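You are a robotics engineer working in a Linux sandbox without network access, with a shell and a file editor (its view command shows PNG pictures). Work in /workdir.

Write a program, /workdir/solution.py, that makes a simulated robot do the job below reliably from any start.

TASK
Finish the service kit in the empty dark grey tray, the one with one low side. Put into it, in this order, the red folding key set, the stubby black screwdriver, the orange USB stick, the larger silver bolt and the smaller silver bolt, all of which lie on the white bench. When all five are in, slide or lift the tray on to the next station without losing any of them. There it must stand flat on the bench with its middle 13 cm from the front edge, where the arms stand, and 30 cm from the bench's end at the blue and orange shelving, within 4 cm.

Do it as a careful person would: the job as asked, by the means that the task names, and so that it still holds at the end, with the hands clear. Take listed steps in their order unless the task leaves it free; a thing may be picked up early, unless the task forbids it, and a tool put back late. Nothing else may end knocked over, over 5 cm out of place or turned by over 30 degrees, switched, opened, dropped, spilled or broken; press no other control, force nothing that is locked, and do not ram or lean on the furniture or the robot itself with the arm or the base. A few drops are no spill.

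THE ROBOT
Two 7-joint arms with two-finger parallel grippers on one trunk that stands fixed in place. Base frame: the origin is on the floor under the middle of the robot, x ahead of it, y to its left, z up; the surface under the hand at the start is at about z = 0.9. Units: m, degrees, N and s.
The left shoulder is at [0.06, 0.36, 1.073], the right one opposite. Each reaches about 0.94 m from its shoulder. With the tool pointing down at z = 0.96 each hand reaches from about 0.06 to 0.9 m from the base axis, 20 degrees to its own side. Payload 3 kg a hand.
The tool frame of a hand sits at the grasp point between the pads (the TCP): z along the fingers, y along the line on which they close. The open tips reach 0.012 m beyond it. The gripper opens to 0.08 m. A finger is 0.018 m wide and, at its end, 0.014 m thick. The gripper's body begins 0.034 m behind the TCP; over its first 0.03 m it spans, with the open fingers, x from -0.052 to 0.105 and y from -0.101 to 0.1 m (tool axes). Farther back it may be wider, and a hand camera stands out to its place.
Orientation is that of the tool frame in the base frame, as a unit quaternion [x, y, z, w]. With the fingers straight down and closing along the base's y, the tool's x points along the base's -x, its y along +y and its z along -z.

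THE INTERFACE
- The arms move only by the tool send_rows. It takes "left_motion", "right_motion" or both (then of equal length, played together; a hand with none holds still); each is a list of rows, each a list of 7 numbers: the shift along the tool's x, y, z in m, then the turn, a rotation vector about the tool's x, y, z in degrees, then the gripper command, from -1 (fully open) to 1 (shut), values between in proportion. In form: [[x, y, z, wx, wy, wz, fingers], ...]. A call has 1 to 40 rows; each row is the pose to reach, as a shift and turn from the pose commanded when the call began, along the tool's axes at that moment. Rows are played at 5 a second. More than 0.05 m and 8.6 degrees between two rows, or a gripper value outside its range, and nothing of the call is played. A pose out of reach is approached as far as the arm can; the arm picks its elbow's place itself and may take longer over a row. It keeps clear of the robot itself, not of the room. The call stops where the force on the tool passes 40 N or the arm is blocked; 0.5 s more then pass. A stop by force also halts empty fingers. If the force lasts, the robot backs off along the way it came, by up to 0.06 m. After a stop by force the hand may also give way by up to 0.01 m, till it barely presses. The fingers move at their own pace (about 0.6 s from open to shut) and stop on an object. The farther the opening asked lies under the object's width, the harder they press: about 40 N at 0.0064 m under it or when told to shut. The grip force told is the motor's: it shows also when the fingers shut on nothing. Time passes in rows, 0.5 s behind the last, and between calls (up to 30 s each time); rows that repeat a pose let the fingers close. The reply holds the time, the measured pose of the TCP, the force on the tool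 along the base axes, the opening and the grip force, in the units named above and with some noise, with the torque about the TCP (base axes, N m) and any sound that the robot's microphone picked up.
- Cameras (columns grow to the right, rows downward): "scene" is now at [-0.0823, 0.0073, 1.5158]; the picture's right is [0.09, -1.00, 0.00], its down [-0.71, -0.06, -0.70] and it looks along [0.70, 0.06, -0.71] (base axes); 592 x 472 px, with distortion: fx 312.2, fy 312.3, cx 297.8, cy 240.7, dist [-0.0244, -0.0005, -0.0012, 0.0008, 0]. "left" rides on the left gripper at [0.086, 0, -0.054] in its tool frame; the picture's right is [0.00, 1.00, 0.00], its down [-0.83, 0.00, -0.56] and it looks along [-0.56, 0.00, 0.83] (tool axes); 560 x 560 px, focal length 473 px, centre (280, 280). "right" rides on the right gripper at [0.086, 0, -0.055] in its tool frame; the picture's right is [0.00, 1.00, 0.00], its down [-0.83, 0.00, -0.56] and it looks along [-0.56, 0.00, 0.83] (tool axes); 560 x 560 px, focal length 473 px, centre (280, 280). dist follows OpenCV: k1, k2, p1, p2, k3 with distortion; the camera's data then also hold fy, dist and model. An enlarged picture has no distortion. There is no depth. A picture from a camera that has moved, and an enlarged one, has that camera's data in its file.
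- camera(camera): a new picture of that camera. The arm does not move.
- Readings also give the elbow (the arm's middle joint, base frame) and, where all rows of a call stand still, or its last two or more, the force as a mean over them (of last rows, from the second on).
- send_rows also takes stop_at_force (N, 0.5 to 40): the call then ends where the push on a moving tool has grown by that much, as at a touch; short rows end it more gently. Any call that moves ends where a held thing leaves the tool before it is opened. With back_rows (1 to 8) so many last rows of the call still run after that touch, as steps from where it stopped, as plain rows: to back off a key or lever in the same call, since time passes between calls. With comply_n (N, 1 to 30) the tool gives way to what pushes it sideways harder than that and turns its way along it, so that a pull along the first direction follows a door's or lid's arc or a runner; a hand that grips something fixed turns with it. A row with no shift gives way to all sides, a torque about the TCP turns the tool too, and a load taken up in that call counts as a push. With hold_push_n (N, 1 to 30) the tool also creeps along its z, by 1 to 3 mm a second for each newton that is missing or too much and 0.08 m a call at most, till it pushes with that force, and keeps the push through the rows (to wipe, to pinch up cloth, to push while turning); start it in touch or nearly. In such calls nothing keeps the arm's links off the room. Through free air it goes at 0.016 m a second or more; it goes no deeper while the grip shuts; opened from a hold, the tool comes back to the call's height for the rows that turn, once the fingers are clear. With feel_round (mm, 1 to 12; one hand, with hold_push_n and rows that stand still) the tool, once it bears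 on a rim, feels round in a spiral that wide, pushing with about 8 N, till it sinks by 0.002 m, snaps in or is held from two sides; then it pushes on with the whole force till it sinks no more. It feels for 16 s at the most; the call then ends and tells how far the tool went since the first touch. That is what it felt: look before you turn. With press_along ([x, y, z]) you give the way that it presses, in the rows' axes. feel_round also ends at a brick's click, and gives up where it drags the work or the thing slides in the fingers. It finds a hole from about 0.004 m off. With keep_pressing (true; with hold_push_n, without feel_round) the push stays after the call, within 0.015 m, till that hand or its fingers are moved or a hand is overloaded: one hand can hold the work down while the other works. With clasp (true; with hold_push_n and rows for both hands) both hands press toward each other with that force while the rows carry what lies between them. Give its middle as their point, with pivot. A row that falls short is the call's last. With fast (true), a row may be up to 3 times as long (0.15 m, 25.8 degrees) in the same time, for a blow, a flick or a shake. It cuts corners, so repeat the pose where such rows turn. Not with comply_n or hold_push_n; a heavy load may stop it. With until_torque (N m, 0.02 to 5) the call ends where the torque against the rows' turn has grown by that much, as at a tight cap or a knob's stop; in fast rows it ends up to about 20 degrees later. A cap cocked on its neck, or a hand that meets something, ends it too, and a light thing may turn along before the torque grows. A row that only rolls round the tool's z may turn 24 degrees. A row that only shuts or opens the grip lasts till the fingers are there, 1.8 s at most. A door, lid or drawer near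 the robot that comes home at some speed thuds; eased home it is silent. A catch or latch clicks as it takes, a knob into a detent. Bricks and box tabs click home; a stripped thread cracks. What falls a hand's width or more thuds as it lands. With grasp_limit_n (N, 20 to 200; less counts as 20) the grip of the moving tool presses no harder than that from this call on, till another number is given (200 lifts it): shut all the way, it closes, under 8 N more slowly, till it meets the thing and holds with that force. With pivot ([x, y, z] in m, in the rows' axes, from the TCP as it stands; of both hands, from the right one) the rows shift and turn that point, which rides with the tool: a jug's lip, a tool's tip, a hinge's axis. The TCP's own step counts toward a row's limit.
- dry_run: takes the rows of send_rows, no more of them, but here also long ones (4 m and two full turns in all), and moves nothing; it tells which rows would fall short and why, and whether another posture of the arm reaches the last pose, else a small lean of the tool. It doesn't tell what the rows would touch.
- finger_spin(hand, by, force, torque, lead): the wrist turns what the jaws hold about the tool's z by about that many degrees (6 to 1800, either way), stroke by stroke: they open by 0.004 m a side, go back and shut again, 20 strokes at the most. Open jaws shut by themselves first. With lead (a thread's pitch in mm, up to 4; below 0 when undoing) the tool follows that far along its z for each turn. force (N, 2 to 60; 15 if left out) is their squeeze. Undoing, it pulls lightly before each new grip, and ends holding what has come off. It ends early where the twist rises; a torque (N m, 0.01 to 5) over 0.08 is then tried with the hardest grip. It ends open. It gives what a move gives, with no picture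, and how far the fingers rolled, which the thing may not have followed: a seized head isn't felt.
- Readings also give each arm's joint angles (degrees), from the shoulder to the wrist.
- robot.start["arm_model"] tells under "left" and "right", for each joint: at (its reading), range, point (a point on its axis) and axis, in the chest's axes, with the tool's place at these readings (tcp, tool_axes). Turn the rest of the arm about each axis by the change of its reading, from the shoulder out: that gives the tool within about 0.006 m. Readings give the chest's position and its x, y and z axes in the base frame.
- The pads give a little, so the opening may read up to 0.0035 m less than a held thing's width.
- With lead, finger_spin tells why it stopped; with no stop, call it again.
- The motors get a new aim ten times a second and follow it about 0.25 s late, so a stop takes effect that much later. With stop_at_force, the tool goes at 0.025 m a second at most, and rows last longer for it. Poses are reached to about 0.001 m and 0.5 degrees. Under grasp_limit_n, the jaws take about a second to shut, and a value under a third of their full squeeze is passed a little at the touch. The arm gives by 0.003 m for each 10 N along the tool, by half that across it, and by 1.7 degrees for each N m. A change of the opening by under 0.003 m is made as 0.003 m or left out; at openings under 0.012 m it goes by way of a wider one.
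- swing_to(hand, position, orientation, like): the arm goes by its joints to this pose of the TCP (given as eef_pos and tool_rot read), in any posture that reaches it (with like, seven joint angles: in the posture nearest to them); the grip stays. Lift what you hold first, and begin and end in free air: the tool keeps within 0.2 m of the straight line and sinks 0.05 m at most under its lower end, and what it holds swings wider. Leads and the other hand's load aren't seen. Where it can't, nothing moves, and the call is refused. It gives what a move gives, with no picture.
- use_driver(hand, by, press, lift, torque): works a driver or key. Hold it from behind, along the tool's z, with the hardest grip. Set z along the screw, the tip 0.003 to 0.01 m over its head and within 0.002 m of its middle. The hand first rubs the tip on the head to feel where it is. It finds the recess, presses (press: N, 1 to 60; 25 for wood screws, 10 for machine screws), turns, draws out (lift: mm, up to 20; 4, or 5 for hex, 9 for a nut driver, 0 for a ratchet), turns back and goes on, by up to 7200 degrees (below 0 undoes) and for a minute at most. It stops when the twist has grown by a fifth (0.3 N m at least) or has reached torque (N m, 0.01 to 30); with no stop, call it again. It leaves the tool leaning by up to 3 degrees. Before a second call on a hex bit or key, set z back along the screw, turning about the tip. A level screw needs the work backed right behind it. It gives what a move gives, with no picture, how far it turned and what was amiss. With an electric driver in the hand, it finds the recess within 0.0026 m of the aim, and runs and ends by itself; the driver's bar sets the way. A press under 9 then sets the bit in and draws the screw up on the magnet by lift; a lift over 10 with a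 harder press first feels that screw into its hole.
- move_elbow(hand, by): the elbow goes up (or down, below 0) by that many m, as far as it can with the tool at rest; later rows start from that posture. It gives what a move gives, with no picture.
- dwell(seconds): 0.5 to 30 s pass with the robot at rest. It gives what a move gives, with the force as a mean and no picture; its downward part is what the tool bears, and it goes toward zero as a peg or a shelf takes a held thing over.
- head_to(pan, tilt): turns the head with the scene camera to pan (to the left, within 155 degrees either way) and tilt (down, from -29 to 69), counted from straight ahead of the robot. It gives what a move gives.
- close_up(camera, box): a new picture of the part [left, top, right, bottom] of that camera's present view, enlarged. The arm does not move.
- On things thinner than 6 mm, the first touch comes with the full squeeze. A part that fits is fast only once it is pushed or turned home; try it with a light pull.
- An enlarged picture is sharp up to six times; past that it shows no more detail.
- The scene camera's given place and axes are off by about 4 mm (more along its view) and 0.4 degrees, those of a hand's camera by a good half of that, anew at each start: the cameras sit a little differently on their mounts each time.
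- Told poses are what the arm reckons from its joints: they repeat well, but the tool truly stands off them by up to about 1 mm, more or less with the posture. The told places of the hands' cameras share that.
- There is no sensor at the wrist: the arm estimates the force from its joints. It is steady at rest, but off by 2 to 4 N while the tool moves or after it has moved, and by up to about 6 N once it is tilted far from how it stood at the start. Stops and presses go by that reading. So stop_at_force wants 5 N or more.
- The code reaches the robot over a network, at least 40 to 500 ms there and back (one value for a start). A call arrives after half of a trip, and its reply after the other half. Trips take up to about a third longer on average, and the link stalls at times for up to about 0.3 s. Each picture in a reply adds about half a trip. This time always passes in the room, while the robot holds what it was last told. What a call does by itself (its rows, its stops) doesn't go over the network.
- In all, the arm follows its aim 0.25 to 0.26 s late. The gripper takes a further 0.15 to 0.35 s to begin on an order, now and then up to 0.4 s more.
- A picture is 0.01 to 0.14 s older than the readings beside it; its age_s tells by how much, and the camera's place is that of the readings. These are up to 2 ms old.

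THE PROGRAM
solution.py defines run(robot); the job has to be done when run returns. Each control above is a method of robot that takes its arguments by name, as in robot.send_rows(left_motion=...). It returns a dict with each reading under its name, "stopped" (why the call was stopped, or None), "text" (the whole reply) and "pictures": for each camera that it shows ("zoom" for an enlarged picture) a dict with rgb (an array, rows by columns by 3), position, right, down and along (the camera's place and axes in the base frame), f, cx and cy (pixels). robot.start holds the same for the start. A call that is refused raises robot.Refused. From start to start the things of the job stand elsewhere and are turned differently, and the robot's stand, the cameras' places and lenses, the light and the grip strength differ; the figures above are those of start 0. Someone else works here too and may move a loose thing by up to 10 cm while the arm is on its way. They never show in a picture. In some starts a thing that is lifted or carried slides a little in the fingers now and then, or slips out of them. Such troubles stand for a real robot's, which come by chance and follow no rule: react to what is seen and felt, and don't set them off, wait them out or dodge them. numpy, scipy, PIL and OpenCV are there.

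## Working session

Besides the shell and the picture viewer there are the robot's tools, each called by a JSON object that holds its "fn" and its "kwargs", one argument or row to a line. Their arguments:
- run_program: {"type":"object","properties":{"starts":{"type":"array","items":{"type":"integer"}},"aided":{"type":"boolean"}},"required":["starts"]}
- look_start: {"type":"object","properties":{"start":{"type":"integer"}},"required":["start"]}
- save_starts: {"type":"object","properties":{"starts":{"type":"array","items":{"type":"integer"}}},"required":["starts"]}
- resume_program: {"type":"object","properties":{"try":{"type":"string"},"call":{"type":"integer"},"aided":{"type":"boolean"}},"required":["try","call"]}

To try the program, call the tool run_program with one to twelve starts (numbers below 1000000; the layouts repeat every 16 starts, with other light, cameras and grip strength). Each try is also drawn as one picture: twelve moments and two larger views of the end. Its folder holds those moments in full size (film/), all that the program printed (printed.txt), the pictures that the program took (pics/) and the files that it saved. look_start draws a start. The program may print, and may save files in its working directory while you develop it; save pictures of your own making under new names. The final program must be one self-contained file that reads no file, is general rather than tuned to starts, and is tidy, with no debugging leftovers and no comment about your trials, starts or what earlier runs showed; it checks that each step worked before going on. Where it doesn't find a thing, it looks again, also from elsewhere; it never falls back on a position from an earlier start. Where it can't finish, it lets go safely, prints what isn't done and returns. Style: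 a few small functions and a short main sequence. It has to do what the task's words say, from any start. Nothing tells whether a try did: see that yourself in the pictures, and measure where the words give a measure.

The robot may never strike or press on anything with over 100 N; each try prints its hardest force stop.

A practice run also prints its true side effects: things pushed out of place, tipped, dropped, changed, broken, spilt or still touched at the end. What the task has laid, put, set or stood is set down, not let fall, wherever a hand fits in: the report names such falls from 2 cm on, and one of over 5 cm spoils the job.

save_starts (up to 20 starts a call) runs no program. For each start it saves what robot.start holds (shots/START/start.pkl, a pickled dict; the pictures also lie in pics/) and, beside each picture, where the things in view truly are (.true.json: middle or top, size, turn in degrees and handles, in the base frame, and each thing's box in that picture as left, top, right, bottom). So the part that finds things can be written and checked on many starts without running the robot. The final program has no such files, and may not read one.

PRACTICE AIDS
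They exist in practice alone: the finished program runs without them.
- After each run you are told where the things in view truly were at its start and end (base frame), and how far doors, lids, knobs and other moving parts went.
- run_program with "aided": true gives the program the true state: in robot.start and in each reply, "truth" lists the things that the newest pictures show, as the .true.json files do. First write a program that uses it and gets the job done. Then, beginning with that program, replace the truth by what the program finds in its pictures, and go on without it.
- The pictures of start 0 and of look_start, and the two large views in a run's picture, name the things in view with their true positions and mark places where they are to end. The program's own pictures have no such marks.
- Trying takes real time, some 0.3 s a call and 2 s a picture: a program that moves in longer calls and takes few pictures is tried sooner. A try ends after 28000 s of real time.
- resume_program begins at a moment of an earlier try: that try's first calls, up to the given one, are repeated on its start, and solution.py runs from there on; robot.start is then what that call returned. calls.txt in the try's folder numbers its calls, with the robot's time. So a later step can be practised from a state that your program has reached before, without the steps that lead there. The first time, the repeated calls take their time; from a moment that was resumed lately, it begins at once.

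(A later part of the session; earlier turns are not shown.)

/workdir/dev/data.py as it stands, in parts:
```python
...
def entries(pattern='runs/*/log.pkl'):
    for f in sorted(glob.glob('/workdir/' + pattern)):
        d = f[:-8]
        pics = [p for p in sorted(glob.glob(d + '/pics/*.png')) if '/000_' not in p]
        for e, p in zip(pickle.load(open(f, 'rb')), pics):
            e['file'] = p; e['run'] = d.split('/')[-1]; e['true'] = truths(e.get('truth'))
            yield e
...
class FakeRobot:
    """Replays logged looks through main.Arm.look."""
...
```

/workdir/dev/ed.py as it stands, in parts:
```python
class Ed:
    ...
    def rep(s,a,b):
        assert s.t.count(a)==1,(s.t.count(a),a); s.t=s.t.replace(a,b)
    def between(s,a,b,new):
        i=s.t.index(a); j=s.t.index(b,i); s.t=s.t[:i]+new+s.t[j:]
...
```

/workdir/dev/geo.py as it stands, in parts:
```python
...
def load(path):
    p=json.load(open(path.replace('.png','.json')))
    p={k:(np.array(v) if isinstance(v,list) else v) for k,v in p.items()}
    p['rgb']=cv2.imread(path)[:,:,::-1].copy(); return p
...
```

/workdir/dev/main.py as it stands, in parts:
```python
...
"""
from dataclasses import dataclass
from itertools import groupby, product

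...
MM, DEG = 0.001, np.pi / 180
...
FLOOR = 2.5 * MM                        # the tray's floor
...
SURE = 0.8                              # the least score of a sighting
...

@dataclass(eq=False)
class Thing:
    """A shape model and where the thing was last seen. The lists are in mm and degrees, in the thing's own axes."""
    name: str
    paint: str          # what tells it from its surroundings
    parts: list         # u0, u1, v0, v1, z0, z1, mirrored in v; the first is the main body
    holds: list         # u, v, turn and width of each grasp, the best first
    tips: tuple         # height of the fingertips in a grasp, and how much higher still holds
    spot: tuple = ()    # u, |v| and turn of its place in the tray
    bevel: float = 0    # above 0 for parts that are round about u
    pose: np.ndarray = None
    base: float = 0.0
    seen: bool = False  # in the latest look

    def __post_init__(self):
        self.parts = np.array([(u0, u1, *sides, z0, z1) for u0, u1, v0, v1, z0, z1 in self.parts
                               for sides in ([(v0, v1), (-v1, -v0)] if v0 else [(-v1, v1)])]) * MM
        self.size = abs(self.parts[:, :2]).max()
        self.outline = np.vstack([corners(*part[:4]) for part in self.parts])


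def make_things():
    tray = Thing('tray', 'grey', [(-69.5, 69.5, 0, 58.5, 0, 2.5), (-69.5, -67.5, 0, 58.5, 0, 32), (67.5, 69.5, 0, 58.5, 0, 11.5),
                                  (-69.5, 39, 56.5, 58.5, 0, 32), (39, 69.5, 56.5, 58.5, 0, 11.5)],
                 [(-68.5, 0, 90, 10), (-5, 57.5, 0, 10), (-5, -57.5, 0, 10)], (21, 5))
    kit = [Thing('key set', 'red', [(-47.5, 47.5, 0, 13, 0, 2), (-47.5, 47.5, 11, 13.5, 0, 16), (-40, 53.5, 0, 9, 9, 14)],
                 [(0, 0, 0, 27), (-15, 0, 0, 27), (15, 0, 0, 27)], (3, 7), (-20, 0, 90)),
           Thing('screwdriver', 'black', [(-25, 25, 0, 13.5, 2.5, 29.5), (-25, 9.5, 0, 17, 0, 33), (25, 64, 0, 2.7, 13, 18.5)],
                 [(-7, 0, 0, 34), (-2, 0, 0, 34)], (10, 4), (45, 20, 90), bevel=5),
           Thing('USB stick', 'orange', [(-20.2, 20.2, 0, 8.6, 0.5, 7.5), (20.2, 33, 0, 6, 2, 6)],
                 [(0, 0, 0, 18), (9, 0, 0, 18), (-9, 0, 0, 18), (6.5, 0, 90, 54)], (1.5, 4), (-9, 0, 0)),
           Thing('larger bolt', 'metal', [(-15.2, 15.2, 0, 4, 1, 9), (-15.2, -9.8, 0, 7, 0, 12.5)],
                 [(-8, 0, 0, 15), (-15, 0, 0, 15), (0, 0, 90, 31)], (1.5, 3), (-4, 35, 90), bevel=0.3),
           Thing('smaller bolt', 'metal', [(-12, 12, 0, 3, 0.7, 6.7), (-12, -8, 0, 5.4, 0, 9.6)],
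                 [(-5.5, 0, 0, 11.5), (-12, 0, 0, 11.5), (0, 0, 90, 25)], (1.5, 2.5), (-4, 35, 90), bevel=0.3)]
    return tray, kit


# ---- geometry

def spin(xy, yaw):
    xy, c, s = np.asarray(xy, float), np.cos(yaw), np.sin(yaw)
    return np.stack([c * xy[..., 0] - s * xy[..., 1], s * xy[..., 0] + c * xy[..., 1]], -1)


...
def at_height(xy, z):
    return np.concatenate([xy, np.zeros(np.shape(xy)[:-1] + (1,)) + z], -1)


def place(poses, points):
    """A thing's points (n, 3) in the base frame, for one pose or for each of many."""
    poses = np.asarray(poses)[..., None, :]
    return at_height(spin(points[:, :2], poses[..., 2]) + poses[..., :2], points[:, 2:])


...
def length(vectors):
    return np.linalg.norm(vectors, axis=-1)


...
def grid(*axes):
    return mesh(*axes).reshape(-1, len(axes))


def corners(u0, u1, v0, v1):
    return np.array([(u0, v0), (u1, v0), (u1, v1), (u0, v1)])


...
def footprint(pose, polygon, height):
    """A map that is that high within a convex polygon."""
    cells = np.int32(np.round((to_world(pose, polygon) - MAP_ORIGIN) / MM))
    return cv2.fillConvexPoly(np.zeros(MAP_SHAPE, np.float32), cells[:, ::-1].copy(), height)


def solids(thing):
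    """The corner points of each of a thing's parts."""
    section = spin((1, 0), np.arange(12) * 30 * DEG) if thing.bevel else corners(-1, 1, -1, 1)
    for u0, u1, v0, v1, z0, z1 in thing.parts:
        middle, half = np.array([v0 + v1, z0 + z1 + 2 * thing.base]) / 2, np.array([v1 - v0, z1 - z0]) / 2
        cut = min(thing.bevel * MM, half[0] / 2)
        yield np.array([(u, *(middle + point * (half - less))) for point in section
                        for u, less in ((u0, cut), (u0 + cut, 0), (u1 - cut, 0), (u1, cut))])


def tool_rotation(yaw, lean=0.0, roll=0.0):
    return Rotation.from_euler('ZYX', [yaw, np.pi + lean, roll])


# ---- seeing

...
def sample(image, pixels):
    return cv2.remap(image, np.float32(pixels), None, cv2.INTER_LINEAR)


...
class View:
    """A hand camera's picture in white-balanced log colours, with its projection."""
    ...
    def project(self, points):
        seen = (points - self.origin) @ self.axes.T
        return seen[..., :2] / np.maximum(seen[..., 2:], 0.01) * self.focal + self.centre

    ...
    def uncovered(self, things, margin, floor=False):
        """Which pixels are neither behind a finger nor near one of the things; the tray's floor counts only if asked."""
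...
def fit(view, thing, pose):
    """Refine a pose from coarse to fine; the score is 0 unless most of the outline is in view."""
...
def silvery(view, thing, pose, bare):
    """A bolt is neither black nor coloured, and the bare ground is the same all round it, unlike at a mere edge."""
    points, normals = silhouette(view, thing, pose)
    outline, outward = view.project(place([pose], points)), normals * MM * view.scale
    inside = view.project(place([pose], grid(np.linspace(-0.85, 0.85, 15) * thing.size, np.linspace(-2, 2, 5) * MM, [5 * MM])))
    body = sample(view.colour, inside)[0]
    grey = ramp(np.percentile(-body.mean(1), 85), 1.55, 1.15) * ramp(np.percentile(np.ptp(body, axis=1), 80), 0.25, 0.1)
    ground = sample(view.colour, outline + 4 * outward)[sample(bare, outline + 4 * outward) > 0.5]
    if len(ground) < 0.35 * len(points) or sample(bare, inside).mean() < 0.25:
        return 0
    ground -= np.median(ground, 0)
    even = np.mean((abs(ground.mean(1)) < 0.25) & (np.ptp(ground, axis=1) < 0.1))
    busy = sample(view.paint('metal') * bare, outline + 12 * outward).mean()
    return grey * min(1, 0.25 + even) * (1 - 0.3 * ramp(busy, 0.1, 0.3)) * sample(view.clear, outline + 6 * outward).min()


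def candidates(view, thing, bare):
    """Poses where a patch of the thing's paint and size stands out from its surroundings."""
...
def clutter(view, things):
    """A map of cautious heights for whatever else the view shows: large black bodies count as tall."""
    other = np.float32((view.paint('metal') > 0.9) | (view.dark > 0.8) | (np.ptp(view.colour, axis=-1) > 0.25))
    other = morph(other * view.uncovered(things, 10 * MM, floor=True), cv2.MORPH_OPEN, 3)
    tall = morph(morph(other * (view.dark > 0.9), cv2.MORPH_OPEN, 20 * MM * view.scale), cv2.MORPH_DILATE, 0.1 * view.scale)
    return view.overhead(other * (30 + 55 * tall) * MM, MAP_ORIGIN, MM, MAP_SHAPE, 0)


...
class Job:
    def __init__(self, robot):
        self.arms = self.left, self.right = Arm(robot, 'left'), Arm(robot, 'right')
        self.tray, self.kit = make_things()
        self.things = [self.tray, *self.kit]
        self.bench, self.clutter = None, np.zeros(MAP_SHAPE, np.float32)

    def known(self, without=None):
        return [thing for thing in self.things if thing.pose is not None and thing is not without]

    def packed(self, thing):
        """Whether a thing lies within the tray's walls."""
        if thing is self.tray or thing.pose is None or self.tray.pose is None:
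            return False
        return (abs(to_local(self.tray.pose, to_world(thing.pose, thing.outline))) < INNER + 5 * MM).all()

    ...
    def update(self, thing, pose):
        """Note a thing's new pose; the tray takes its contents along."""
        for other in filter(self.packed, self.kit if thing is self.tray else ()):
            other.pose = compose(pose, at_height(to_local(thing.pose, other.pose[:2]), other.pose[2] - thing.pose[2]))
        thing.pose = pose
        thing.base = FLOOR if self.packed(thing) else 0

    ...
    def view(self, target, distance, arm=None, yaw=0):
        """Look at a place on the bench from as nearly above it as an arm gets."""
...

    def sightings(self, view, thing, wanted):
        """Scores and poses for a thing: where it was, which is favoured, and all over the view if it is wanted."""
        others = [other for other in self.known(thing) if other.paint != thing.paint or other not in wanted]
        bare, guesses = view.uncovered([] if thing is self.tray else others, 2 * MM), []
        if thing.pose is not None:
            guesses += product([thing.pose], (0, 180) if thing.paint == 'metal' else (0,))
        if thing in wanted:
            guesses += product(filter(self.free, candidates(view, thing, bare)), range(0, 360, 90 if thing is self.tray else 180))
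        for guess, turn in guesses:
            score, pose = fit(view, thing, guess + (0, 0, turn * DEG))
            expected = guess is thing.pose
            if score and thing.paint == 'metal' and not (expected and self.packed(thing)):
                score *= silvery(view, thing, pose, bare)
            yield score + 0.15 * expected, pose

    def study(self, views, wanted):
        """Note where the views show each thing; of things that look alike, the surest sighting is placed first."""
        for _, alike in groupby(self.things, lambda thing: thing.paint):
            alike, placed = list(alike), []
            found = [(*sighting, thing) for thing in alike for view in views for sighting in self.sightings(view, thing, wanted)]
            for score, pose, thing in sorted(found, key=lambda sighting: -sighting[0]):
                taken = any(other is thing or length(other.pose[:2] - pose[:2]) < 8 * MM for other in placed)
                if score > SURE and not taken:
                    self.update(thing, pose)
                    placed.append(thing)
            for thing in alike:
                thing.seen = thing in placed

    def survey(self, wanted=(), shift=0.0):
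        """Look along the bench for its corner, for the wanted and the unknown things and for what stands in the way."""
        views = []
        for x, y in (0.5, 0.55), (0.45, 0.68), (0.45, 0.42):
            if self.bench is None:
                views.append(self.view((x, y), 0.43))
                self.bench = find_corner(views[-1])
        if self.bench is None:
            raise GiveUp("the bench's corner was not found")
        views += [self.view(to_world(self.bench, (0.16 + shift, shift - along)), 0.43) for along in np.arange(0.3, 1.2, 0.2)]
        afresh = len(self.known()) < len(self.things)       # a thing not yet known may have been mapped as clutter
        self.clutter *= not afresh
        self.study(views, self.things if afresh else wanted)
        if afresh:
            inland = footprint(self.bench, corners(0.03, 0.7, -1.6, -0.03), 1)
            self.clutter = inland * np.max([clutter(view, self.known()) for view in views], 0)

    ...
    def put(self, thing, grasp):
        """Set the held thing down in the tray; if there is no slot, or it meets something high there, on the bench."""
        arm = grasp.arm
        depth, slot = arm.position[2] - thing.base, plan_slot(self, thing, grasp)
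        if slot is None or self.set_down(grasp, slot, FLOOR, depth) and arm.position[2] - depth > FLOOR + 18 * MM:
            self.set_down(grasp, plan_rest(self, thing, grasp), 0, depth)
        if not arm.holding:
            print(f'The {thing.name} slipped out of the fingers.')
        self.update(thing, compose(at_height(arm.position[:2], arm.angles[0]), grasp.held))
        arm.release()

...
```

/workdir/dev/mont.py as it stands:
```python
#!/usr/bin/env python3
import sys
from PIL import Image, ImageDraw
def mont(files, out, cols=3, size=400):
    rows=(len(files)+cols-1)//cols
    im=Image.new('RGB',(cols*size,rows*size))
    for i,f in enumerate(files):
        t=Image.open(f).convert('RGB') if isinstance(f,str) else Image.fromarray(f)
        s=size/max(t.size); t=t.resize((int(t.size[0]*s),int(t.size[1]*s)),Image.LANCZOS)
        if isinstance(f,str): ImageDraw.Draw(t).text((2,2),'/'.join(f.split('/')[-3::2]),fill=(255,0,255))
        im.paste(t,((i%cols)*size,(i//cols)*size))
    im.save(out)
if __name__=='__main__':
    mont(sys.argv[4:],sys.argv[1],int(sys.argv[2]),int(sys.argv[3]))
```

```bash
cd /workdir && ls runs/019_start7042/pics | grep png | tr '\n' ' ' && sed -n 66,100p runs/019_start7042/calls.txt | tr '\n' ';'; ls dev; cat dev/ed.py dev/overlay.py dev/chaos.py dev/br.sh
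```

```text
000_left.png 000_right.png 000_scene.png 004_left.png 006_left.png 009_left.png 013_right.png 015_right.png 018_right.png 021_left.png 025_right.png 040_right.png 049_right.png 052_right.png 067_right.png 071_left.png 086_left.png 090_right.png 092_right.png 107_right.png 111_left.png 123_left.png 125_left.png 127_left.png 129_left.png 132_left.png 135_right.png 137_right.png 140_right.png 142_right.png 144_right.png 148_left.png 150_left.png 153_right.png 156_right.png 158_right.png 160_right.png 162_right.png 166_left.png 168_left.png 170_left.png 174_right.png 176_right.png 178_right.png 180_right.png 66 155.1 s send_rows;67 155.4 s camera;68 159.9 s send_rows;69 163.9 s send_rows;70 164.3 s camera;71 166.5 s send_rows;72 166.8 s camera;73 169.2 s send_rows;74 170.7 s send_rows;75 174.1 s send_rows;76 175.7 s send_rows;77 178.3 s send_rows;78 182.0 s send_rows;79 186.0 s send_rows;80 187.9 s send_rows;81 189.6 s send_rows;82 190.7 s send_rows;83 192.9 s send_rows;84 193.2 s camera;85 199.1 s send_rows;86 203.6 s send_rows;87 203.9 s camera;88 206.2 s send_rows;89 207.7 s send_rows;90 211.1 s send_rows;91 212.7 s send_rows;92 215.3 s send_rows;93 216.8 s send_rows;94 218.8 s send_rows;95 220.4 s send_rows;96 222.2 s send_rows;97 222.6 s camera;98 225.6 s send_rows;99 226.0 s camera;100 228.7 s send_rows;aid.py
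bolts.py
bolts2.py
br.sh
calib.py
chaos.py
core.py
core_old.py
data.py
ed.py
exp1.py
geo.py
lay.py
main.py
main_v010.py
main_v011.py
main_v014.py
main_v016.py
mont.py
overlay.py
pack.py
pack2.py
pick.py
pr.sh
rows.py
shape.py
shapefit.py
show.py
solution_old_aided.py
stest.py
sweep.py
t.py
track.py
verify.py
vis.py
vrep.py
vtest.py
class Ed:
    def __init__(s,f='/workdir/dev/main.py'): s.f=f; s.t=open(f).read()
    def rep(s,a,b):
        assert s.t.count(a)==1,(s.t.count(a),a); s.t=s.t.replace(a,b)
    def between(s,a,b,new):
        i=s.t.index(a); j=s.t.index(b,i); s.t=s.t[:i]+new+s.t[j:]
    def __enter__(s): return s
    def __exit__(s,e,*a):
        if e is None: open(s.f,'w').write(s.t)


# ---- DEV overlay (logging only)
import pickle, sys, time
NAMES = {'catch tray': 'tray', 'folding key set': 'key set', 'stubby screwdriver': 'screwdriver', 'usb stick': 'USB stick',
         'large bolt': 'larger bolt', 'small bolt': 'smaller bolt'}
SHIFT = {'screwdriver': -0.0194, 'USB stick': -0.0065}
LOG, TRUE, NOW = [], {}, [0]
np.set_printoptions(suppress=True, linewidth=200)
def _p(pose): return 'None' if pose is None else '(%.0f %.0f %.0f)' % (pose[0] / MM, pose[1] / MM, wrap(pose[2]) / DEG)
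def _say(*a): print('%5.0f' % NOW[0], *a)
def _truths(truth):
    for t in truth or []:
        if t['name'] in NAMES:
            n = NAMES[t['name']]; yaw = np.radians(t['yaw'] + 90 * (n == 'USB stick')); s = SHIFT.get(n, 0)
            new = (np.array([t['centre'][0] + s * np.cos(yaw), t['centre'][1] + s * np.sin(yaw), yaw]), t['foot_top_z'][0] - 0.9, t['tilt'])
            TRUE[n] = new
        if t['name'] == 'bench front strip':
            TRUE['bench'] = (np.array([t['top'][0] - 0.135, t['top'][1] + 0.85, 0]), 0, 0)
class _Robot:
    def __init__(s, robot): s.r, s.start, s.Refused, s.calls = robot, robot.start, robot.Refused, 0
    def send_rows(s, **k):
        reply = s.r.send_rows(**k); s.calls += 1; NOW[0] = reply['time']
        if reply['stopped']:
            name = 'left' if 'left_motion' in k else 'right'
            _say('  STOP', s.calls, sys._getframe(3).f_code.co_name, sys._getframe(4).f_code.co_name, 'slip' if 'left the tool' in reply['stopped'] else 'touch' if 'force on the tool changed' in reply['stopped'] else reply['stopped'][:90], np.round((np.array(reply[name + '_eef_pos']) - (0, 0, .9)) / MM), reply[name + '_grip_width'])
        for line in reply['text'].split('\n'):
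            if any(w in line for w in ('thud', 'sound', 'short', 'reach')) and not line.startswith('stopped'):
                _say('  TEXT', s.calls, line[:160])
        return reply
    def camera(s, camera):
        s.last = s.r.camera(camera=camera); s.calls += 1; _truths(s.last.get('truth')); return s.last
_look = Arm.look
def look(self):
    view = _look(self); reply = self.robot.last
    LOG.append(dict(tag=sys._getframe(2).f_code.co_name.replace('<listcomp>', 'survey'), arm=self.name, pic={k: v for k, v in reply['pictures'][self.name].items() if k != 'rgb'},
                    truth=reply.get('truth'), time=self.state['time'], pos=self.position, rot=self.state[self.name + '_tool_rot'], width=self.width, call=self.robot.calls))
    pickle.dump(LOG, open('log.pkl', 'wb'))
    return view
Arm.look = look
_move = Arm.move
def move(self, point=None, *a, **k):
    ok = _move(self, point, *a, **k)
    if ok and point is not None and k.get('rest', 1) and (length(self.position - point) > 5 * MM or (self.rotation.inv() * tool_rotation(*self.angles)).magnitude() > 2 * DEG):
        _say('  OFF', self.robot.calls, sys._getframe(1).f_code.co_name, np.round((self.position - point) / MM), np.round((self.measured_angles() - self.angles) / DEG))
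    return ok
Arm.move = move
_study = Job.study
def study(self, views, wanted):
    before = {t.name: t.pose for t in self.things}; t0 = time.process_time()
    _study(self, views, wanted); out = []
    for t in self.things:
        true = TRUE.get(t.name)
        err = '' if true is None or t.pose is None else ' e%.0f/%.0f' % (length(t.pose[:2] - true[0][:2]) / MM, wrap(t.pose[2] - true[0][2]) / DEG)
        big = true is not None and t.seen and length(t.pose[:2] - true[0][:2]) > 7 * MM
        moved = t.seen and t is not self.tray and not self.packed(t) and before[t.name] is not None and length(before[t.name][:2] - t.pose[:2]) > 10 * MM or t is self.tray and t.seen and before[t.name] is not None and length(before[t.name][:2] - t.pose[:2]) > 10 * MM
        if t in wanted or big or moved:
            out.append(('' if t.seen else 'UNSEEN ') + ('MOVED ' if moved else '') + t.name + ' ' + _p(t.pose) + err + (' WRONG true ' + _p(true[0]) if big else '')
                       + (' z%.0f tilt%.0f' % (true[1] / MM, true[2]) if true is not None and (true[1] > 4 * MM or true[2] > 12 and t.name not in ('USB stick', 'screwdriver')) else '') + (' IN' if self.packed(t) else ''))
    _say('look', self.arms[0].robot.calls, '%.1fs' % (time.process_time() - t0), '; '.join(out))
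    if len(views) > 1: _say('bench', _p(self.bench), _p(TRUE['bench'][0]) if 'bench' in TRUE else '')
Job.study = study
_plan_grasp = plan_grasp
def plan_grasp(job, thing, aim, tried):
    t0 = time.process_time(); g = _plan_grasp(job, thing, aim, tried)
    if thing.seen: _say('  grasp', thing.name, g.arm.name, g.key[1:], 'cost %.1f depth %.1f' % (g.cost / MM, g.depth / MM), 'yaw %.0f' % (wrap(g.angles[0]) / DEG), '%.1fs' % (time.process_time() - t0))
    return g
_plan_slot = plan_slot
def plan_slot(job, thing, grasp):
    t0 = time.process_time(); s = _plan_slot(job, thing, grasp)
    loc = None if s is None else compose(s, grasp.held)
    _say('  width %.1f z %.1f' % (grasp.arm.width / MM, grasp.arm.position[2] / MM), 'slot', None if s is None else _p([*to_local(job.tray.pose, loc[:2]), loc[2] - job.tray.pose[2]]), '%.1fs' % (time.process_time() - t0))
    return s
_release = Arm.release
def release(self):
    _say('  release', self.robot.calls, 'z %.1f width %.1f' % (self.position[2] / MM, self.width / MM)); _release(self)
Arm.release = release
_run = run
def run(robot):
    _truths(robot.start.get('truth'))
    try:
        _run(_Robot(robot))
    finally:
        if 'tray' in TRUE and 'bench' in TRUE:
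            tray = TRUE['tray'][0]
            print('tray off', np.round((tray[:2] - to_world(TRUE['bench'][0], STATION)) / MM), [(n, _p([*to_local(tray, v[0][:2]), v[0][2] - tray[2]]), round(v[1] / MM), round(v[2])) for n, v in TRUE.items() if n not in ('tray', 'bench')])
        print(' ' * 3000)


# ---- DEV: staged drops near the tray's rim
_set_down = Job.set_down
_DROPS = {}
def set_down(self, grasp, pose, floor, depth):
    thing = sys._getframe(1).f_locals['thing']; arm = grasp.arm
    rng = np.random.default_rng(int(abs(arm.position[0]) * 1e7))
    if floor and not _DROPS.get(thing.name) and rng.random() < CHANCE.get(thing.name, 0):
        _DROPS[thing.name] = 1
        way = np.linspace(pose[:2], arm.position[:2], 400)
        out = (abs(to_local(self.tray.pose, way)) - INNER).max(1)
        want = rng.uniform(-1, 1.3) * (thing.size * 0.5 + 8 * MM)
        i = abs(out - want).argmin(); s = 1 - i / 399
        yaw = arm.angles[0] + s * (arm.unwound(pose, (pose[2], 0, 0))[0] - arm.angles[0])
        if arm.rise(depth + CARRY, step=0.012) and arm.move(at_height(way[i], depth + CARRY), (yaw, 0, 0), step=0.025):
            _say('  STAGED', thing.name, 'out %.0f' % (out[i] / MM))
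            arm.move(opening=arm.width + 10 * MM, rest=3); arm.move(opening=0, rest=3)
        return False
    return _set_down(self, grasp, pose, floor, depth)
Job.set_down = set_down
CHANCE = {'key set': 0.6, 'screwdriver': 0.6, 'USB stick': 0.7, 'larger bolt': 0.8, 'smaller bolt': 0.8}
#!/bin/bash
# brief report: anomalies only
for d in /workdir/runs/$1*; do echo "=== $(basename $d)"; grep -v '^ *$' $d/printed.txt | sed 's/look [0-9]* [0-9.]*s tray ([^)]*) e[^;]*;//' | grep -E 'is at the st|STAGED|STOP|OFF|TEXT|UNSEEN|WRONG|MOVED [^t]|tray off|Done|Not done|None|Error|File|cannot' | cut -c1-260 | head -${2:-14}; done
```

```bash
cd /workdir && d=runs/019_start7042/pics && python3 dev/mont.py /tmp/m.png 3 480 $d/111_left.png $d/123_left.png $d/125_left.png $d/127_left.png $d/135_right.png $d/142_right.png; cat $d/125_left.json; ls runs/019_start7042
```

```text
{"position": [0.5855, 0.0131, 1.1081], "right": [0.0004, 1.0, 0.0048], "down": [0.9947, -0.0009, 0.1024], "along": [0.1024, 0.0048, -0.9947], "f": 472.7, "cx": 280.0, "cy": 280.0, "age_s": 0.044}calls.txt
film
film.png
pics
printed.txt
solution.py
```

View /tmp/m.png

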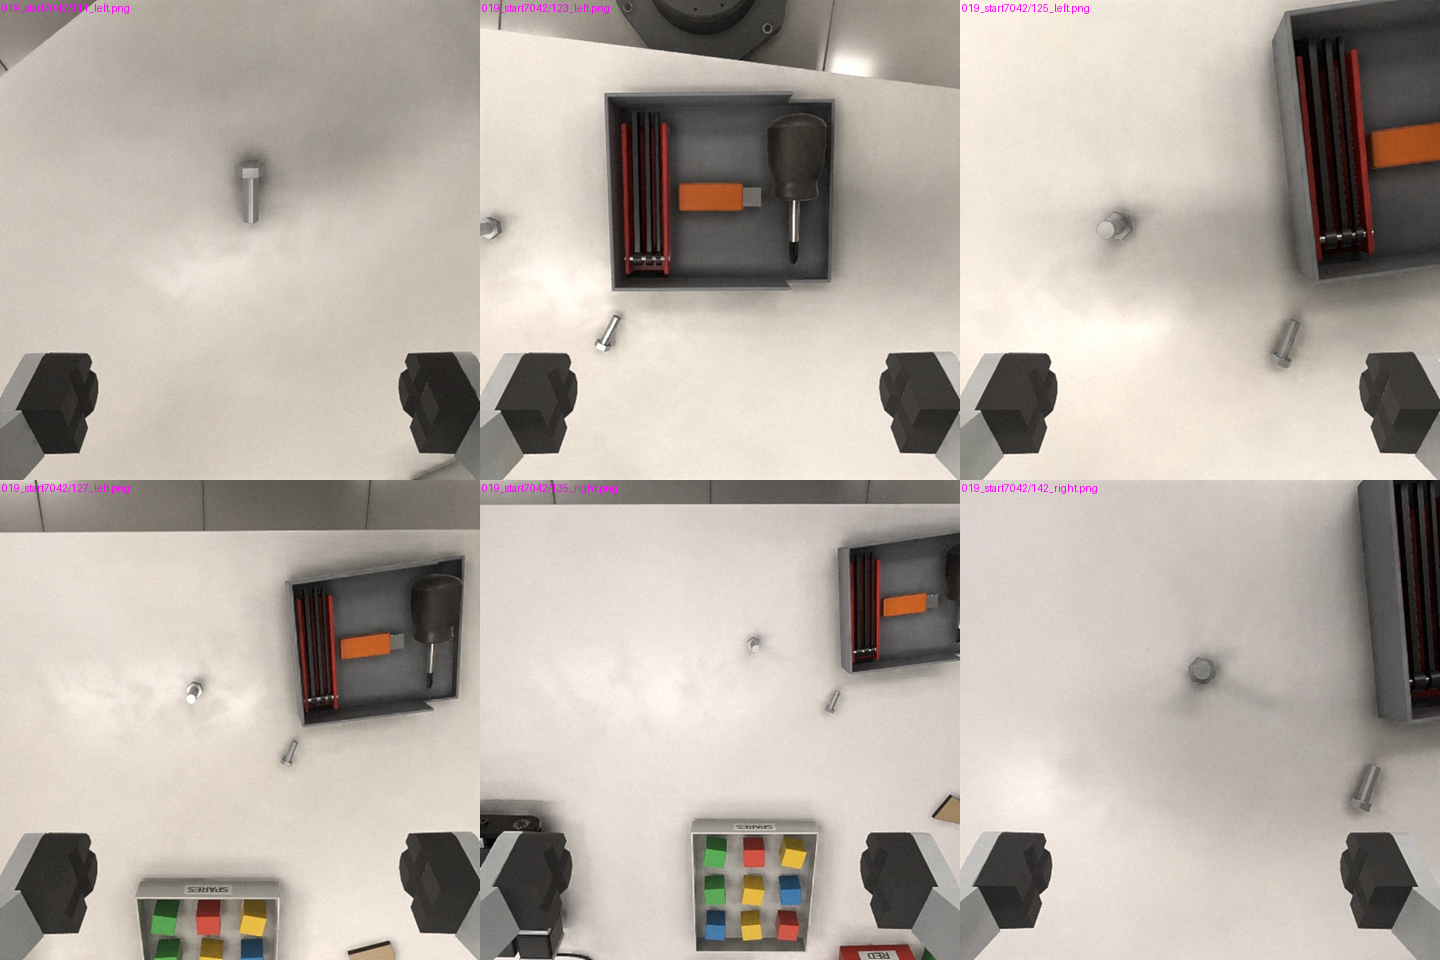

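```bash
cd /workdir && cp dev/main.py dev/main_v019.py && python3 - <<'E'
import sys; sys.path.insert(0,'dev')
from ed import Ed
import re
with Ed() as e:
    e.rep("from dataclasses import dataclass\n","from dataclasses import dataclass, replace\n")
    e.between("@dataclass(eq=False)\nclass Thing:","# ---- geometry",'''@dataclass(eq=False)
class Shape:
    """A model of a thing in one way of resting. The lists are in mm and degrees, in the thing's own axes."""
    parts: list             # u0, u1, v0, v1, z0, z1, mirrored in v; the first is the main body
    holds: list             # u, v, turn and width of each grasp, the best first
    tips: tuple             # height of the fingertips in a grasp, and how much higher still holds
    bevel: float = 0        # above 0 for parts that are round about u
    upright: bool = False   # the parts are round about z

    def __post_init__(self):
        self.parts = np.array([(u0, u1, *sides, z0, z1) for u0, u1, v0, v1, z0, z1 in self.parts
                               for sides in ([(v0, v1), (-v1, -v0)] if v0 else [(-v1, v1)])]) * MM
        self.outline = np.vstack([corners(*part[:4]) for part in self.parts])


@dataclass(eq=False)
class Thing:
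    """A thing, and where and how it was last seen."""
    name: str
    paint: str              # what tells it from its surroundings
    spot: tuple             # u, |v| and turn of its place in the tray, in mm and degrees
    shapes: list            # as it lies, and how else it may land when it falls
    shape: Shape = None
    pose: np.ndarray = None
    base: float = 0.0
    seen: bool = False      # in the latest look
    dropped: bool = False

    def __post_init__(self):
        self.shape = self.shape or self.shapes[0]
        self.size = abs(self.shapes[0].parts[:, :2]).max()


def on_its_head(head, thickness, shank, height):
    """The shape of a standing bolt, from the radii of its head and shank."""
    return Shape([(-head, head, 0, head, 0, thickness), (-shank, shank, 0, shank, 0, height)],
                 [(0, 0, turn, 2 * head) for turn in (0, 90, 45, 135)], (thickness + 2, 8), upright=True)


def make_things():
    tray = Shape([(-69.5, 69.5, 0, 58.5, 0, 2.5), (-69.5, -67.5, 0, 58.5, 0, 32), (67.5, 69.5, 0, 58.5, 0, 11.5),
                  (-69.5, 39, 56.5, 58.5, 0, 32), (39, 69.5, 56.5, 58.5, 0, 11.5)],
                 [(-68.5, 0, 90, 10), (-5, 57.5, 0, 10), (-5, -57.5, 0, 10)], (21, 5))
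    keys = Shape([(-47.5, 47.5, 0, 13, 0, 2), (-47.5, 47.5, 11, 13.5, 0, 16), (-40, 53.5, 0, 9, 9, 14)],
                 [(0, 0, 0, 27), (-15, 0, 0, 27), (15, 0, 0, 27)], (3, 7))
    driver = Shape([(-25, 25, 0, 13.5, 2.5, 29.5), (-25, 9.5, 0, 17, 0, 33), (25, 64, 0, 2.7, 13, 18.5)],
                   [(-7, 0, 0, 34), (-2, 0, 0, 34)], (10, 4), bevel=5)
    stick = Shape([(-20.2, 20.2, 0, 8.6, 0.5, 7.5), (20.2, 33, 0, 6, 2, 6)],
                  [(0, 0, 0, 18), (9, 0, 0, 18), (-9, 0, 0, 18), (6.5, 0, 90, 54)], (1.5, 4))
    large = Shape([(-15.2, 15.2, 0, 4, 1, 9), (-15.2, -9.8, 0, 7, 0, 12.5)],
                  [(-8, 0, 0, 15), (-15, 0, 0, 15), (0, 0, 90, 31)], (1.5, 3), bevel=0.3)
    small = Shape([(-12, 12, 0, 3, 0.7, 6.7), (-12, -8, 0, 5.4, 0, 9.6)],
                  [(-5.5, 0, 0, 11.5), (-12, 0, 0, 11.5), (0, 0, 90, 25)], (1.5, 2.5), bevel=0.3)
    return [Thing('tray', 'grey', (), [tray]),
            Thing('key set', 'red', (-20, 0, 90), [keys]),
            Thing('screwdriver', 'black', (45, 20, 90), [driver]),
            Thing('USB stick', 'orange', (-9, 0, 0), [stick]),
            Thing('larger bolt', 'metal', (-4, 35, 90), [large, on_its_head(7, 5.4, 4, 30.4)]),
            Thing('smaller bolt', 'metal', (-4, 35, 90), [small, on_its_head(5.4, 4, 3, 24)])]


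''')
    e.between("def solids(thing):","def tool_rotation",'''def solids(thing):
    """The corner points of each of a thing's parts."""
    shape = thing.shape
    section = spin((1, 0), np.arange(12) * 30 * DEG) if shape.bevel or shape.upright else corners(-1, 1, -1, 1)
    for u0, u1, v0, v1, z0, z1 in shape.parts:
        if shape.upright:
            yield np.vstack([at_height(section * v1, z + thing.base) for z in (z0, z1)])
            continue
        middle, half = np.array([v0 + v1, z0 + z1 + 2 * thing.base]) / 2, np.array([v1 - v0, z1 - z0]) / 2
        cut = min(shape.bevel * MM, half[0] / 2)
        yield np.array([(u, *(middle + point * (half - less))) for point in section
                        for u, less in ((u0, cut), (u0 + cut, 0), (u1 - cut, 0), (u1, cut))])


''')
    e.rep("""    inside = view.project(place([pose], grid(np.linspace(-0.85, 0.85, 15) * thing.size, np.linspace(-2, 2, 5) * MM, [5 * MM])))
""","""    along = np.linspace(-0.85, 0.85, 15) * thing.shape.parts[0, 1]
    inside = view.project(place([pose], grid(along, np.linspace(-2, 2, 5) * MM, [5 * MM])))
""")
    e.t=re.sub(r'\b(thing|bolt)\.(parts|outline|bevel|holds|tips)\b',r'\1.shape.\2',e.t)
    e.rep("""        self.tray, self.kit = make_things()
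        self.things = [self.tray, *self.kit]
""","""        self.tray, *self.kit = self.things = make_things()
""")
    e.between("    def sightings(","    def survey(",'''    def sightings(self, view, thing, wanted):
        """Scores, poses and shapes for a thing: where it was, which is favoured, and all over the view if it is wanted."""
        others = [other for other in self.known(thing) if other.paint != thing.paint or other not in wanted]
        bare, guesses = view.uncovered([] if thing is self.tray else others, 2 * MM), []
        if thing.pose is not None:
            guesses += product([thing], [thing.pose], (0, 180) if thing.paint == 'metal' else (0,))
        if thing in wanted:
            for model in [replace(thing, shape=shape) for shape in (thing.shapes if thing.dropped else thing.shapes[:1])]:
                places = filter(self.free, candidates(view, model, bare))
                guesses += product([model], places, range(0, 360, 90 if thing is self.tray else 180))
        for model, guess, turn in guesses:
            score, pose = fit(view, model, guess + (0, 0, turn * DEG))
            expected = guess is thing.pose
            if score and thing.paint == 'metal' and not (expected and self.packed(thing)):
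                score *= silvery(view, model, pose, bare)
            yield score + 0.15 * expected, pose, model.shape

    def study(self, views, wanted):
        """Note where the views show each thing; of things that look alike, the surest sighting is placed first."""
        for _, alike in groupby(self.things, lambda thing: thing.paint):
            alike, placed = list(alike), []
            found = [(*sighting, thing) for thing in alike for view in views for sighting in self.sightings(view, thing, wanted)]
            for score, pose, shape, thing in sorted(found, key=lambda sighting: -sighting[0]):
                taken = any(other is thing or length(other.pose[:2] - pose[:2]) < 8 * MM for other in placed)
                if score > SURE and not taken:
                    thing.shape = shape
                    self.update(thing, pose)
                    placed.append(thing)
            for thing in alike:
                thing.seen = thing in placed

''')
    e.rep("""        if not arm.holding:
            print(f'The {thing.name} slipped out of the fingers.')
""","""        if not arm.holding:
            thing.dropped = True
            print(f'The {thing.name} slipped out of the fingers.')
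""")
E
grep -n 'shape\.' dev/main.py | cut -c1-170; awk 'length>130' dev/main.py; cat dev/vtest.py; cat dev/vrep.py | head -60; ls runs/*/log.pkl | wc -l; nproc
```

```text
158:    section = spin((1, 0), np.arange(12) * 30 * DEG) if shape.bevel or shape.upright else corners(-1, 1, -1, 1)
159:    for u0, u1, v0, v1, z0, z1 in shape.parts:
160:        if shape.upright:
164:        cut = min(shape.bevel * MM, half[0] / 2)
261:                cv2.polylines(mask, [hull], True, 0, int(2 * (margin + thing.shape.bevel * MM) * self.scale))
312:    along = np.linspace(-0.85, 0.85, 15) * thing.shape.parts[0, 1]
330:    paint = view.overhead(view.paint(thing.paint) * bare, corner, cell, shape, thing.shape.parts[:, 5].max() / 2)
334:        outside = (abs(spin(offsets, -yaw)) - thing.shape.parts[0, [1, 3]]).max(-1)
487:    return np.array([(u, v, z0 + bool(thing.shape.bevel) * abs(v - (v0 + v1) / 2) * 0.7)
488:                     for u0, u1, v0, v1, z0, _ in thing.shape.parts
498:            steps = ((1, 0.76), (0.85, 0.9), (0.6, 1)) if thing.shape.bevel else ((1, 1),)        # a round top, as widths and heights
499:            for (u0, u1, v0, v1, _, top), (wide, high) in product(thing.shape.parts, steps):
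526:    tips, slack = np.array(thing.shape.tips) * MM
528:    for key in product(job.arms, range(len(thing.shape.holds)), (0, 180), skews, (0, -10, 10, -20, 20, -30, 30), rolls):
530:        u, v, turn, width = thing.shape.holds[rank]
565:        room = (INNER - abs(spots[:, None] + spin(to_world(grasp.held, thing.shape.outline), yaw))).min((1, 2))
607:        return (abs(to_local(self.tray.pose, to_world(thing.pose, thing.shape.outline))) < INNER + 5 * MM).all()
717:        felt = min(bolts, key=lambda bolt: abs(2 * np.append(bolt.shape.parts[:, 3], bolt.size) - width - 0.7 * MM).min())
            steps = ((1, 0.76), (0.85, 0.9), (0.6, 1)) if thing.shape.bevel else ((1, 1),)        # a round top, as widths and heights
"""Search every logged view for every thing (others at their true poses); keep all sightings."""
import sys, time, pickle; sys.path.insert(0,'/workdir/dev')
from data import *
from main import *
from multiprocessing import Pool
cv2.setNumThreads(1)
def one(es):
    robot=FakeRobot(); job=Job(robot); out=[]
    job.bench=next(e['true']['bench'][0] for e in es if 'bench' in e['true'])
    for e in es:
        if e['tag'].startswith(('carry','lifted')): continue
        view=robot.view(job,e)
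        for t in job.things:
            if t.name in e['true']: t.pose=e['true'][t.name][0]; t.base=0
        for t in job.kit: t.base=FLOOR*job.packed(t)
        if e['pos'][1]>.45 and e['tag']=='survey':
            c=find_corner(view)
        for t in job.things:
            true=e['true'].get(t.name)
            vis=sample(view.clear,view.project(place([true[0]],np.vstack(list(solids(t)))))).mean() if true else 0
            t0=time.time(); f=search(view,t,[] if t is job.tray else job.known(t),job.bench); dt=time.time()-t0
            tr=fit(view,t,true[0]+(.002,-.002,.05)) if true else None
            out.append(dict(file=e['file'],tag=e['tag'],name=t.name,true=true,vis=vis,intray=job.packed(t),found=f,track=tr,dt=dt,all=e['true']))
    return out
if __name__=='__main__':
    by={}
    for e in entries(*sys.argv[1:]): by.setdefault(e['run'],[]).append(e)
    with Pool(2) as p: res=sum(p.map(one,list(by.values()),chunksize=1),[])
    pickle.dump(res,open('/tmp/vres.pkl','wb'))
import sys,pickle,numpy as np; sys.path.insert(0,'/workdir/dev')
from main import *
np.set_printoptions(suppress=True,precision=2,linewidth=200)
res=pickle.load(open('/tmp/vres.pkl','rb')); q=lambda a,p=(0,5,25,50,100): np.percentile(a,p) if len(a) else '-'
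N=int(sys.argv[1]) if len(sys.argv)>1 else 3
short=lambda r:r['file'][14:].replace('/pics','').replace('.png','')
for name in ['tray','key set','screwdriver','USB stick','larger bolt','smaller bolt']:
    rs=[r for r in res if r['name']==name]; print('=====',name,'dt',np.mean([r['dt'] for r in rs]).round(2))
    for intray in (0,1):
        good=[];miss=[];tr=[]
        for r in rs:
            if r['vis']<0.99 or r['intray']!=intray: continue
            tr.append(r['track'][0])
            s,p=max(r['found']+[(0,np.zeros(3))],key=lambda f:f[0]); x=(s,length(p[:2]-r['true'][0][:2])*1000,abs(wrap(p[2]-r['true'][0][2]))/DEG)
            if x[1]<7 and x[2]<15: good.append(x)
            else: miss.append((r,x))
        if good:
            g=np.array(good); print(' intray',intray,'n',len(g),'miss',len(miss),'score',q(g[:,0]),'track',q(tr),'err',q(g[:,1],(50,90,100)),'yaw',q(g[:,2],(50,100)))
        for r,x in sorted(miss,key=lambda m:-m[1][0])[:N]: print('   miss',short(r),'z,tilt',np.round(r['true'][1:],3),np.array(x),'track %.2f'%r['track'][0])
    fp=[]
    for r in rs:
        f=[f for f in r['found'] if not r['true'] or length(f[1][:2]-r['true'][0][:2])>0.02]
        if f:
            s,p=max(f,key=lambda f:f[0]); near=min([(length(v[0][:2]-p[:2]),k) for k,v in r['all'].items()]+[(1,'')])
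            fp.append((round(float(s),2),short(r),np.round(p[:2],2),near[1] if near[0]<0.08 else ''))
    for x in sorted(fp,key=lambda x:-x[0])[:N+1]: print('   false',*x)
50
2
```

```bash
cd /workdir && cat dev/data.py && cat > dev/utest.py <<'E'
"""Standing shape against logged views of lying bolts."""
import sys, time, pickle; sys.path.insert(0,'/workdir/dev')
from data import *
from main import *
from multiprocessing import Pool
cv2.setNumThreads(1)
def one(es):
    robot=FakeRobot(); job=Job(robot); out=[]
    job.bench=next(e['true']['bench'][0] for e in es if 'bench' in e['true'])
    views=[(e,robot.view(job,e)) for e in es[:7] if e['tag']=='survey']
    def truth(e):
        for t in job.things:
            if t.name in e['true']: t.pose=e['true'][t.name][0]; t.base=0
        for t in job.kit: t.base=FLOOR*job.packed(t)
    truth(es[len(views)])
    inland = footprint(job.bench, corners(0.03, 0.7, -1.6, -0.03), 1)
    job.clutter = inland*np.max([clutter(v, job.known()) for e,v in views],0)
    for i,e in enumerate(es):
        if e['tag'].startswith(('carry','lifted')) or e['tag']=='survey' and i%3: continue
        view=robot.view(job,e); truth(e)
        for t in job.kit[3:]:
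            true=e['true'].get(t.name)
            if not true: continue
            vis=sample(view.clear,view.project(place([true[0]],np.vstack(list(solids(t)))))).mean()
            intray=job.packed(t); t.dropped=True; pose=t.pose; t.pose=None
            f=[(s,p,sh.upright) for s,p,sh in job.sightings(view,t,[t])]; t.pose=pose
            out.append(dict(file=e['file'],tag=e['tag'],name=t.name,true=true,vis=vis,intray=intray,found=f,height=view.origin[2]))
    return out
if __name__=='__main__':
    by={}
    for e in entries(*sys.argv[1:]): by.setdefault(e['run'],[]).append(e)
    print(len(by),sum(map(len,by.values())))
    with Pool(2) as p: res=sum(p.map(one,list(by.values()),chunksize=1),[])
    pickle.dump(res,open('/tmp/ures.pkl','wb'))
E
cat > /tmp/u7042.py <<'E'
import sys,json; sys.path.insert(0,'/workdir/dev')
from data import *
from main import *
from PIL import Image
np.set_printoptions(suppress=True,precision=3)
job=Job(FakeRobot()); job.bench=np.array([0.47,0.63,0])
for t,p in zip(job.things,[(0.557,0.124,98),(0.567,0.075,-173),(0.55+.019,0.168+.003,9),(0.559,0.121,97),None,(0.661,0.057,160)]):
    t.pose=None if p is None else np.array(p)*(1,1,DEG)
b=job.kit[3]; b.dropped=True
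for n in '123_left 125_left 127_left 132_left 135_right 142_right 144_right 153_right 160_right 162_right 174_right 178_right 180_right'.split():
    f='/workdir/runs/019_start7042/pics/'+n
    pic=json.load(open(f+'.json')); pic['rgb']=np.array(Image.open(f+'.png').convert('RGB'))
    v=View(pic,0.08); s=sorted(job.sightings(v,b,[b]),key=lambda s:-s[0])
    print(n,'h %.2f'%v.origin[2],[('up' if u else 'lie',)+next(((round(float(x[0]),2),x[1][:2]) for x in s if x[2].upright==u),()) for u in (True,False)])
E
python3 /tmp/u7042.py; ls -d runs/*/log.pkl | cut -d/ -f2 | tr '\n' ' '
```

```text
import glob, pickle, numpy as np, cv2
NAMES = {'catch tray': 'tray', 'folding key set': 'key set', 'stubby screwdriver': 'screwdriver', 'usb stick': 'USB stick',
         'large bolt': 'larger bolt', 'small bolt': 'smaller bolt'}
SHIFT = {'screwdriver': -0.0194, 'USB stick': -0.0065}
def truths(truth):
    out = {}
    for t in truth or []:
        if t['name'] in NAMES:
            n = NAMES[t['name']]; yaw = np.radians(t['yaw'] + 90 * (n == 'USB stick')); s = SHIFT.get(n, 0)
            out[n] = (np.array([t['centre'][0] + s * np.cos(yaw), t['centre'][1] + s * np.sin(yaw), yaw]), t['foot_top_z'][0] - 0.9, t['tilt'])
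        if t['name'] == 'bench front strip':
            out['bench'] = (np.array([t['top'][0] - 0.135, t['top'][1] + 0.85, 0]), 0, 0)
    return out
def entries(pattern='runs/*/log.pkl'):
    for f in sorted(glob.glob('/workdir/' + pattern)):
        d = f[:-8]
        pics = [p for p in sorted(glob.glob(d + '/pics/*.png')) if '/000_' not in p]
        for e, p in zip(pickle.load(open(f, 'rb')), pics):
            e['file'] = p; e['run'] = d.split('/')[-1]; e['true'] = truths(e.get('truth'))
            yield e
def picture(e):
    return dict(e['pic'], rgb=cv2.imread(e['file'])[:, :, ::-1].copy())
class FakeRobot:
    """Replays logged looks through main.Arm.look."""
    def __init__(self):
        self.start = pickle.load(open('/workdir/shots/0/start.pkl', 'rb'))
    def camera(self, camera):
        return {'pictures': {camera: picture(self.e)}}
    def view(self, job, e):
        self.e = e; arm = job.left if e['arm'] == 'left' else job.right
        arm.state = {f"{e['arm']}_eef_pos": e['pos'] + (0, 0, .9), f"{e['arm']}_tool_rot": e['rot'], f"{e['arm']}_grip_width": e['width']}
        return arm.look()
123_left h 0.27 [('up', 0.0, array([ 0.597, -0.02 ])), ('lie', 0.0, array([0.507, 0.163]))]
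125_left h 0.21 [('up', 1.09, array([ 0.599, -0.027])), ('lie', 0.6, array([ 0.608, -0.029]))]
127_left h 0.35 [('up', 1.34, array([ 0.599, -0.026])), ('lie', 0.77, array([ 0.607, -0.029]))]
132_left h 0.42 [('up', 1.31, array([ 0.599, -0.024])), ('lie', 0.94, array([ 0.603, -0.032]))]
135_right h 0.42 [('up', 1.22, array([ 0.6  , -0.033])), ('lie', 0.0, array([0.789, 0.193]))]
142_right h 0.21 [('up', 1.61, array([ 0.6  , -0.031])), ('lie', 0.47, array([ 0.609, -0.034]))]
144_right h 0.35 [('up', 1.34, array([ 0.6  , -0.031])), ('lie', 0.47, array([0.809, 0.031]))]
153_right h 0.38 [('up', 1.32, array([ 0.601, -0.031])), ('lie', 0.83, array([ 0.609, -0.032]))]
160_right h 0.21 [('up', 1.57, array([ 0.601, -0.031])), ('lie', 0.48, array([ 0.609, -0.034]))]
162_right h 0.35 [('up', 1.37, array([ 0.6  , -0.031])), ('lie', 0.71, array([ 0.608, -0.032]))]
174_right h 0.38 [('up', 1.57, array([ 0.602, -0.033])), ('lie', 0.76, array([ 0.606, -0.025]))]
178_right h 0.20 [('up', 1.58, array([ 0.6  , -0.031])), ('lie', 0.71, array([ 0.609, -0.033]))]
180_right h 0.35 [('up', 1.4, array([ 0.6  , -0.031])), ('lie', 0.71, array([ 0.607, -0.032]))]
005_start8 006_start101 006_start17 006_start34 006_start52 006_start73 006_start94 007_start52 007_start8 008_start201 008_start202 009_start202 009_start208 009_start211 009_start212 009_start214 009_start215 010_start211 010_start212 010_start225 010_start226 010_start229 010_start232 010_start235 010_start236 010_start237 010_start238 011_start225 011_start226 011_start235 011_start240 011_start249 011_start259 012_start300 012_start301 012_start302 012_start304 012_start307 013_start300 013_start301 013_start307 013_start310 013_start311 013_start313 014_start307 014_start419 014_start421 014_start422 014_start426 014_start431 
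```

```bash
cd /workdir && time timeout 570 python3 dev/utest.py 'runs/01[234]*/log.pkl' && cat > dev/urep.py <<'E'
import sys,pickle,numpy as np; sys.path.insert(0,'/workdir/dev')
from main import *
np.set_printoptions(suppress=True,precision=2,linewidth=200)
res=pickle.load(open('/tmp/ures.pkl','rb')); short=lambda r:r['file'][14:].replace('/pics','').replace('.png','')
for name in ('larger bolt','smaller bolt'):
    rs=[r for r in res if r['name']==name]; d=[]; fp=[]; fl=[]
    for r in rs:
        near=lambda f:length(f[1][:2]-r['true'][0][:2])<0.02
        lie=max([f[0] for f in r['found'] if near(f) and not f[2]]+[0]); up=max([f[0] for f in r['found'] if near(f) and f[2]]+[0])
        if r['vis']>0.99: d.append((up-max(lie,SURE),round(float(up),2),round(float(lie),2),short(r),bool(r['intray']),round(r['height'],2),round(r['true'][2])))
        for u,l in ((1,fp),(0,fl)):
            far=[f for f in r['found'] if not near(f) and f[2]==u]
            if far: f=max(far,key=lambda f:f[0]); l.append((round(float(f[0]),2),round(float(lie),2),short(r),f[1][:2],round(r['height'],2)))
    print('==',name,len(rs),len(d),'standing wins on the lying bolt:',sum(x[0]>0 for x in d),'; false standing >SURE',sum(x[0]>SURE for x in fp),'false lying',sum(x[0]>SURE for x in fl))
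    for x in sorted(d,key=lambda x:-x[0])[:8]: print('  on bolt',*x[1:])
    for x in sorted(fp,key=lambda x:-x[0])[:8]: print('  false',*x)
E
python3 dev/urep.py
```

```text
17 530
== larger bolt 393 167 standing wins on the lying bolt: 1 ; false standing >SURE 0 false lying 0
  on bolt 0.98 0.79 012_start304/172_left True 0.21 0
  on bolt 0.75 0.74 013_start307/176_right False 0.21 0
  on bolt 0.76 0.82 012_start304/156_left True 0.21 0
  on bolt 1.02 1.09 013_start301/158_right False 0.18 119
  on bolt 0.79 0.88 012_start304/139_left True 0.21 0
  on bolt 0.69 0.62 013_start307/144_right False 0.21 0
  on bolt 0.68 0.8 012_start307/205_right False 0.21 0
  on bolt 0.69 0.82 014_start307/125_right False 0.21 0
  false 0.43 0.0 012_start300/104_right [0.55 0.11] 0.27
  false 0.41 0.0 013_start300/101_right [0.55 0.11] 0.28
  false 0.39 0.0 012_start307/144_left [0.59 0.04] 0.27
  false 0.39 0.75 014_start421/120_left [ 0.76 -0.01] 0.26
  false 0.34 0.92 014_start421/103_left [ 0.75 -0.01] 0.26
  false 0.33 0.0 014_start421/071_left [0.85 0.08] 0.2
  false 0.32 1.01 013_start313/088_left [0.75 0.04] 0.26
  false 0.32 1.11 013_start313/091_left [ 0.75 -0.09] 0.26
== smaller bolt 278 148 standing wins on the lying bolt: 16 ; false standing >SURE 0 false lying 2
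  on bolt 1.55 0.32 012_start300/186_left True 0.2 95
  on bolt 1.53 0.32 012_start300/219_left True 0.2 95
  on bolt 1.51 0.24 012_start300/203_left True 0.21 95
  on bolt 1.46 0.2 012_start300/234_left True 0.21 95
  on bolt 1.41 0.19 012_start304/172_left True 0.21 95
  on bolt 1.41 0.0 012_start300/189_left True 0.4 95
  on bolt 1.39 0.03 012_start304/187_left True 0.21 95
  on bolt 1.38 0.0 012_start304/141_left True 0.4 95
  false 0.38 0.0 013_start313/091_left [ 0.76 -0.09] 0.26
  false 0.27 1.48 014_start421/013_right [ 0.61 -0.34] 0.42
  false 0.2 0.0 012_start300/044_right [ 0.76 -0.1 ] 0.25
  false 0.17 1.16 012_start302/143_right [0.55 0.19] 0.21
  false 0.17 0.0 012_start304/050_right [ 0.43 -0.18] 0.27
  false 0.17 0.0 014_start421/086_left [ 0.43 -0.13] 0.26
  false 0.1 0.89 012_start302/093_right [0.8  0.04] 0.23
  false 0.09 0.99 012_start300/170_right [0.54 0.13] 0.2
real	3m14.168s
user	6m21.541s
sys	0m3.156s
```

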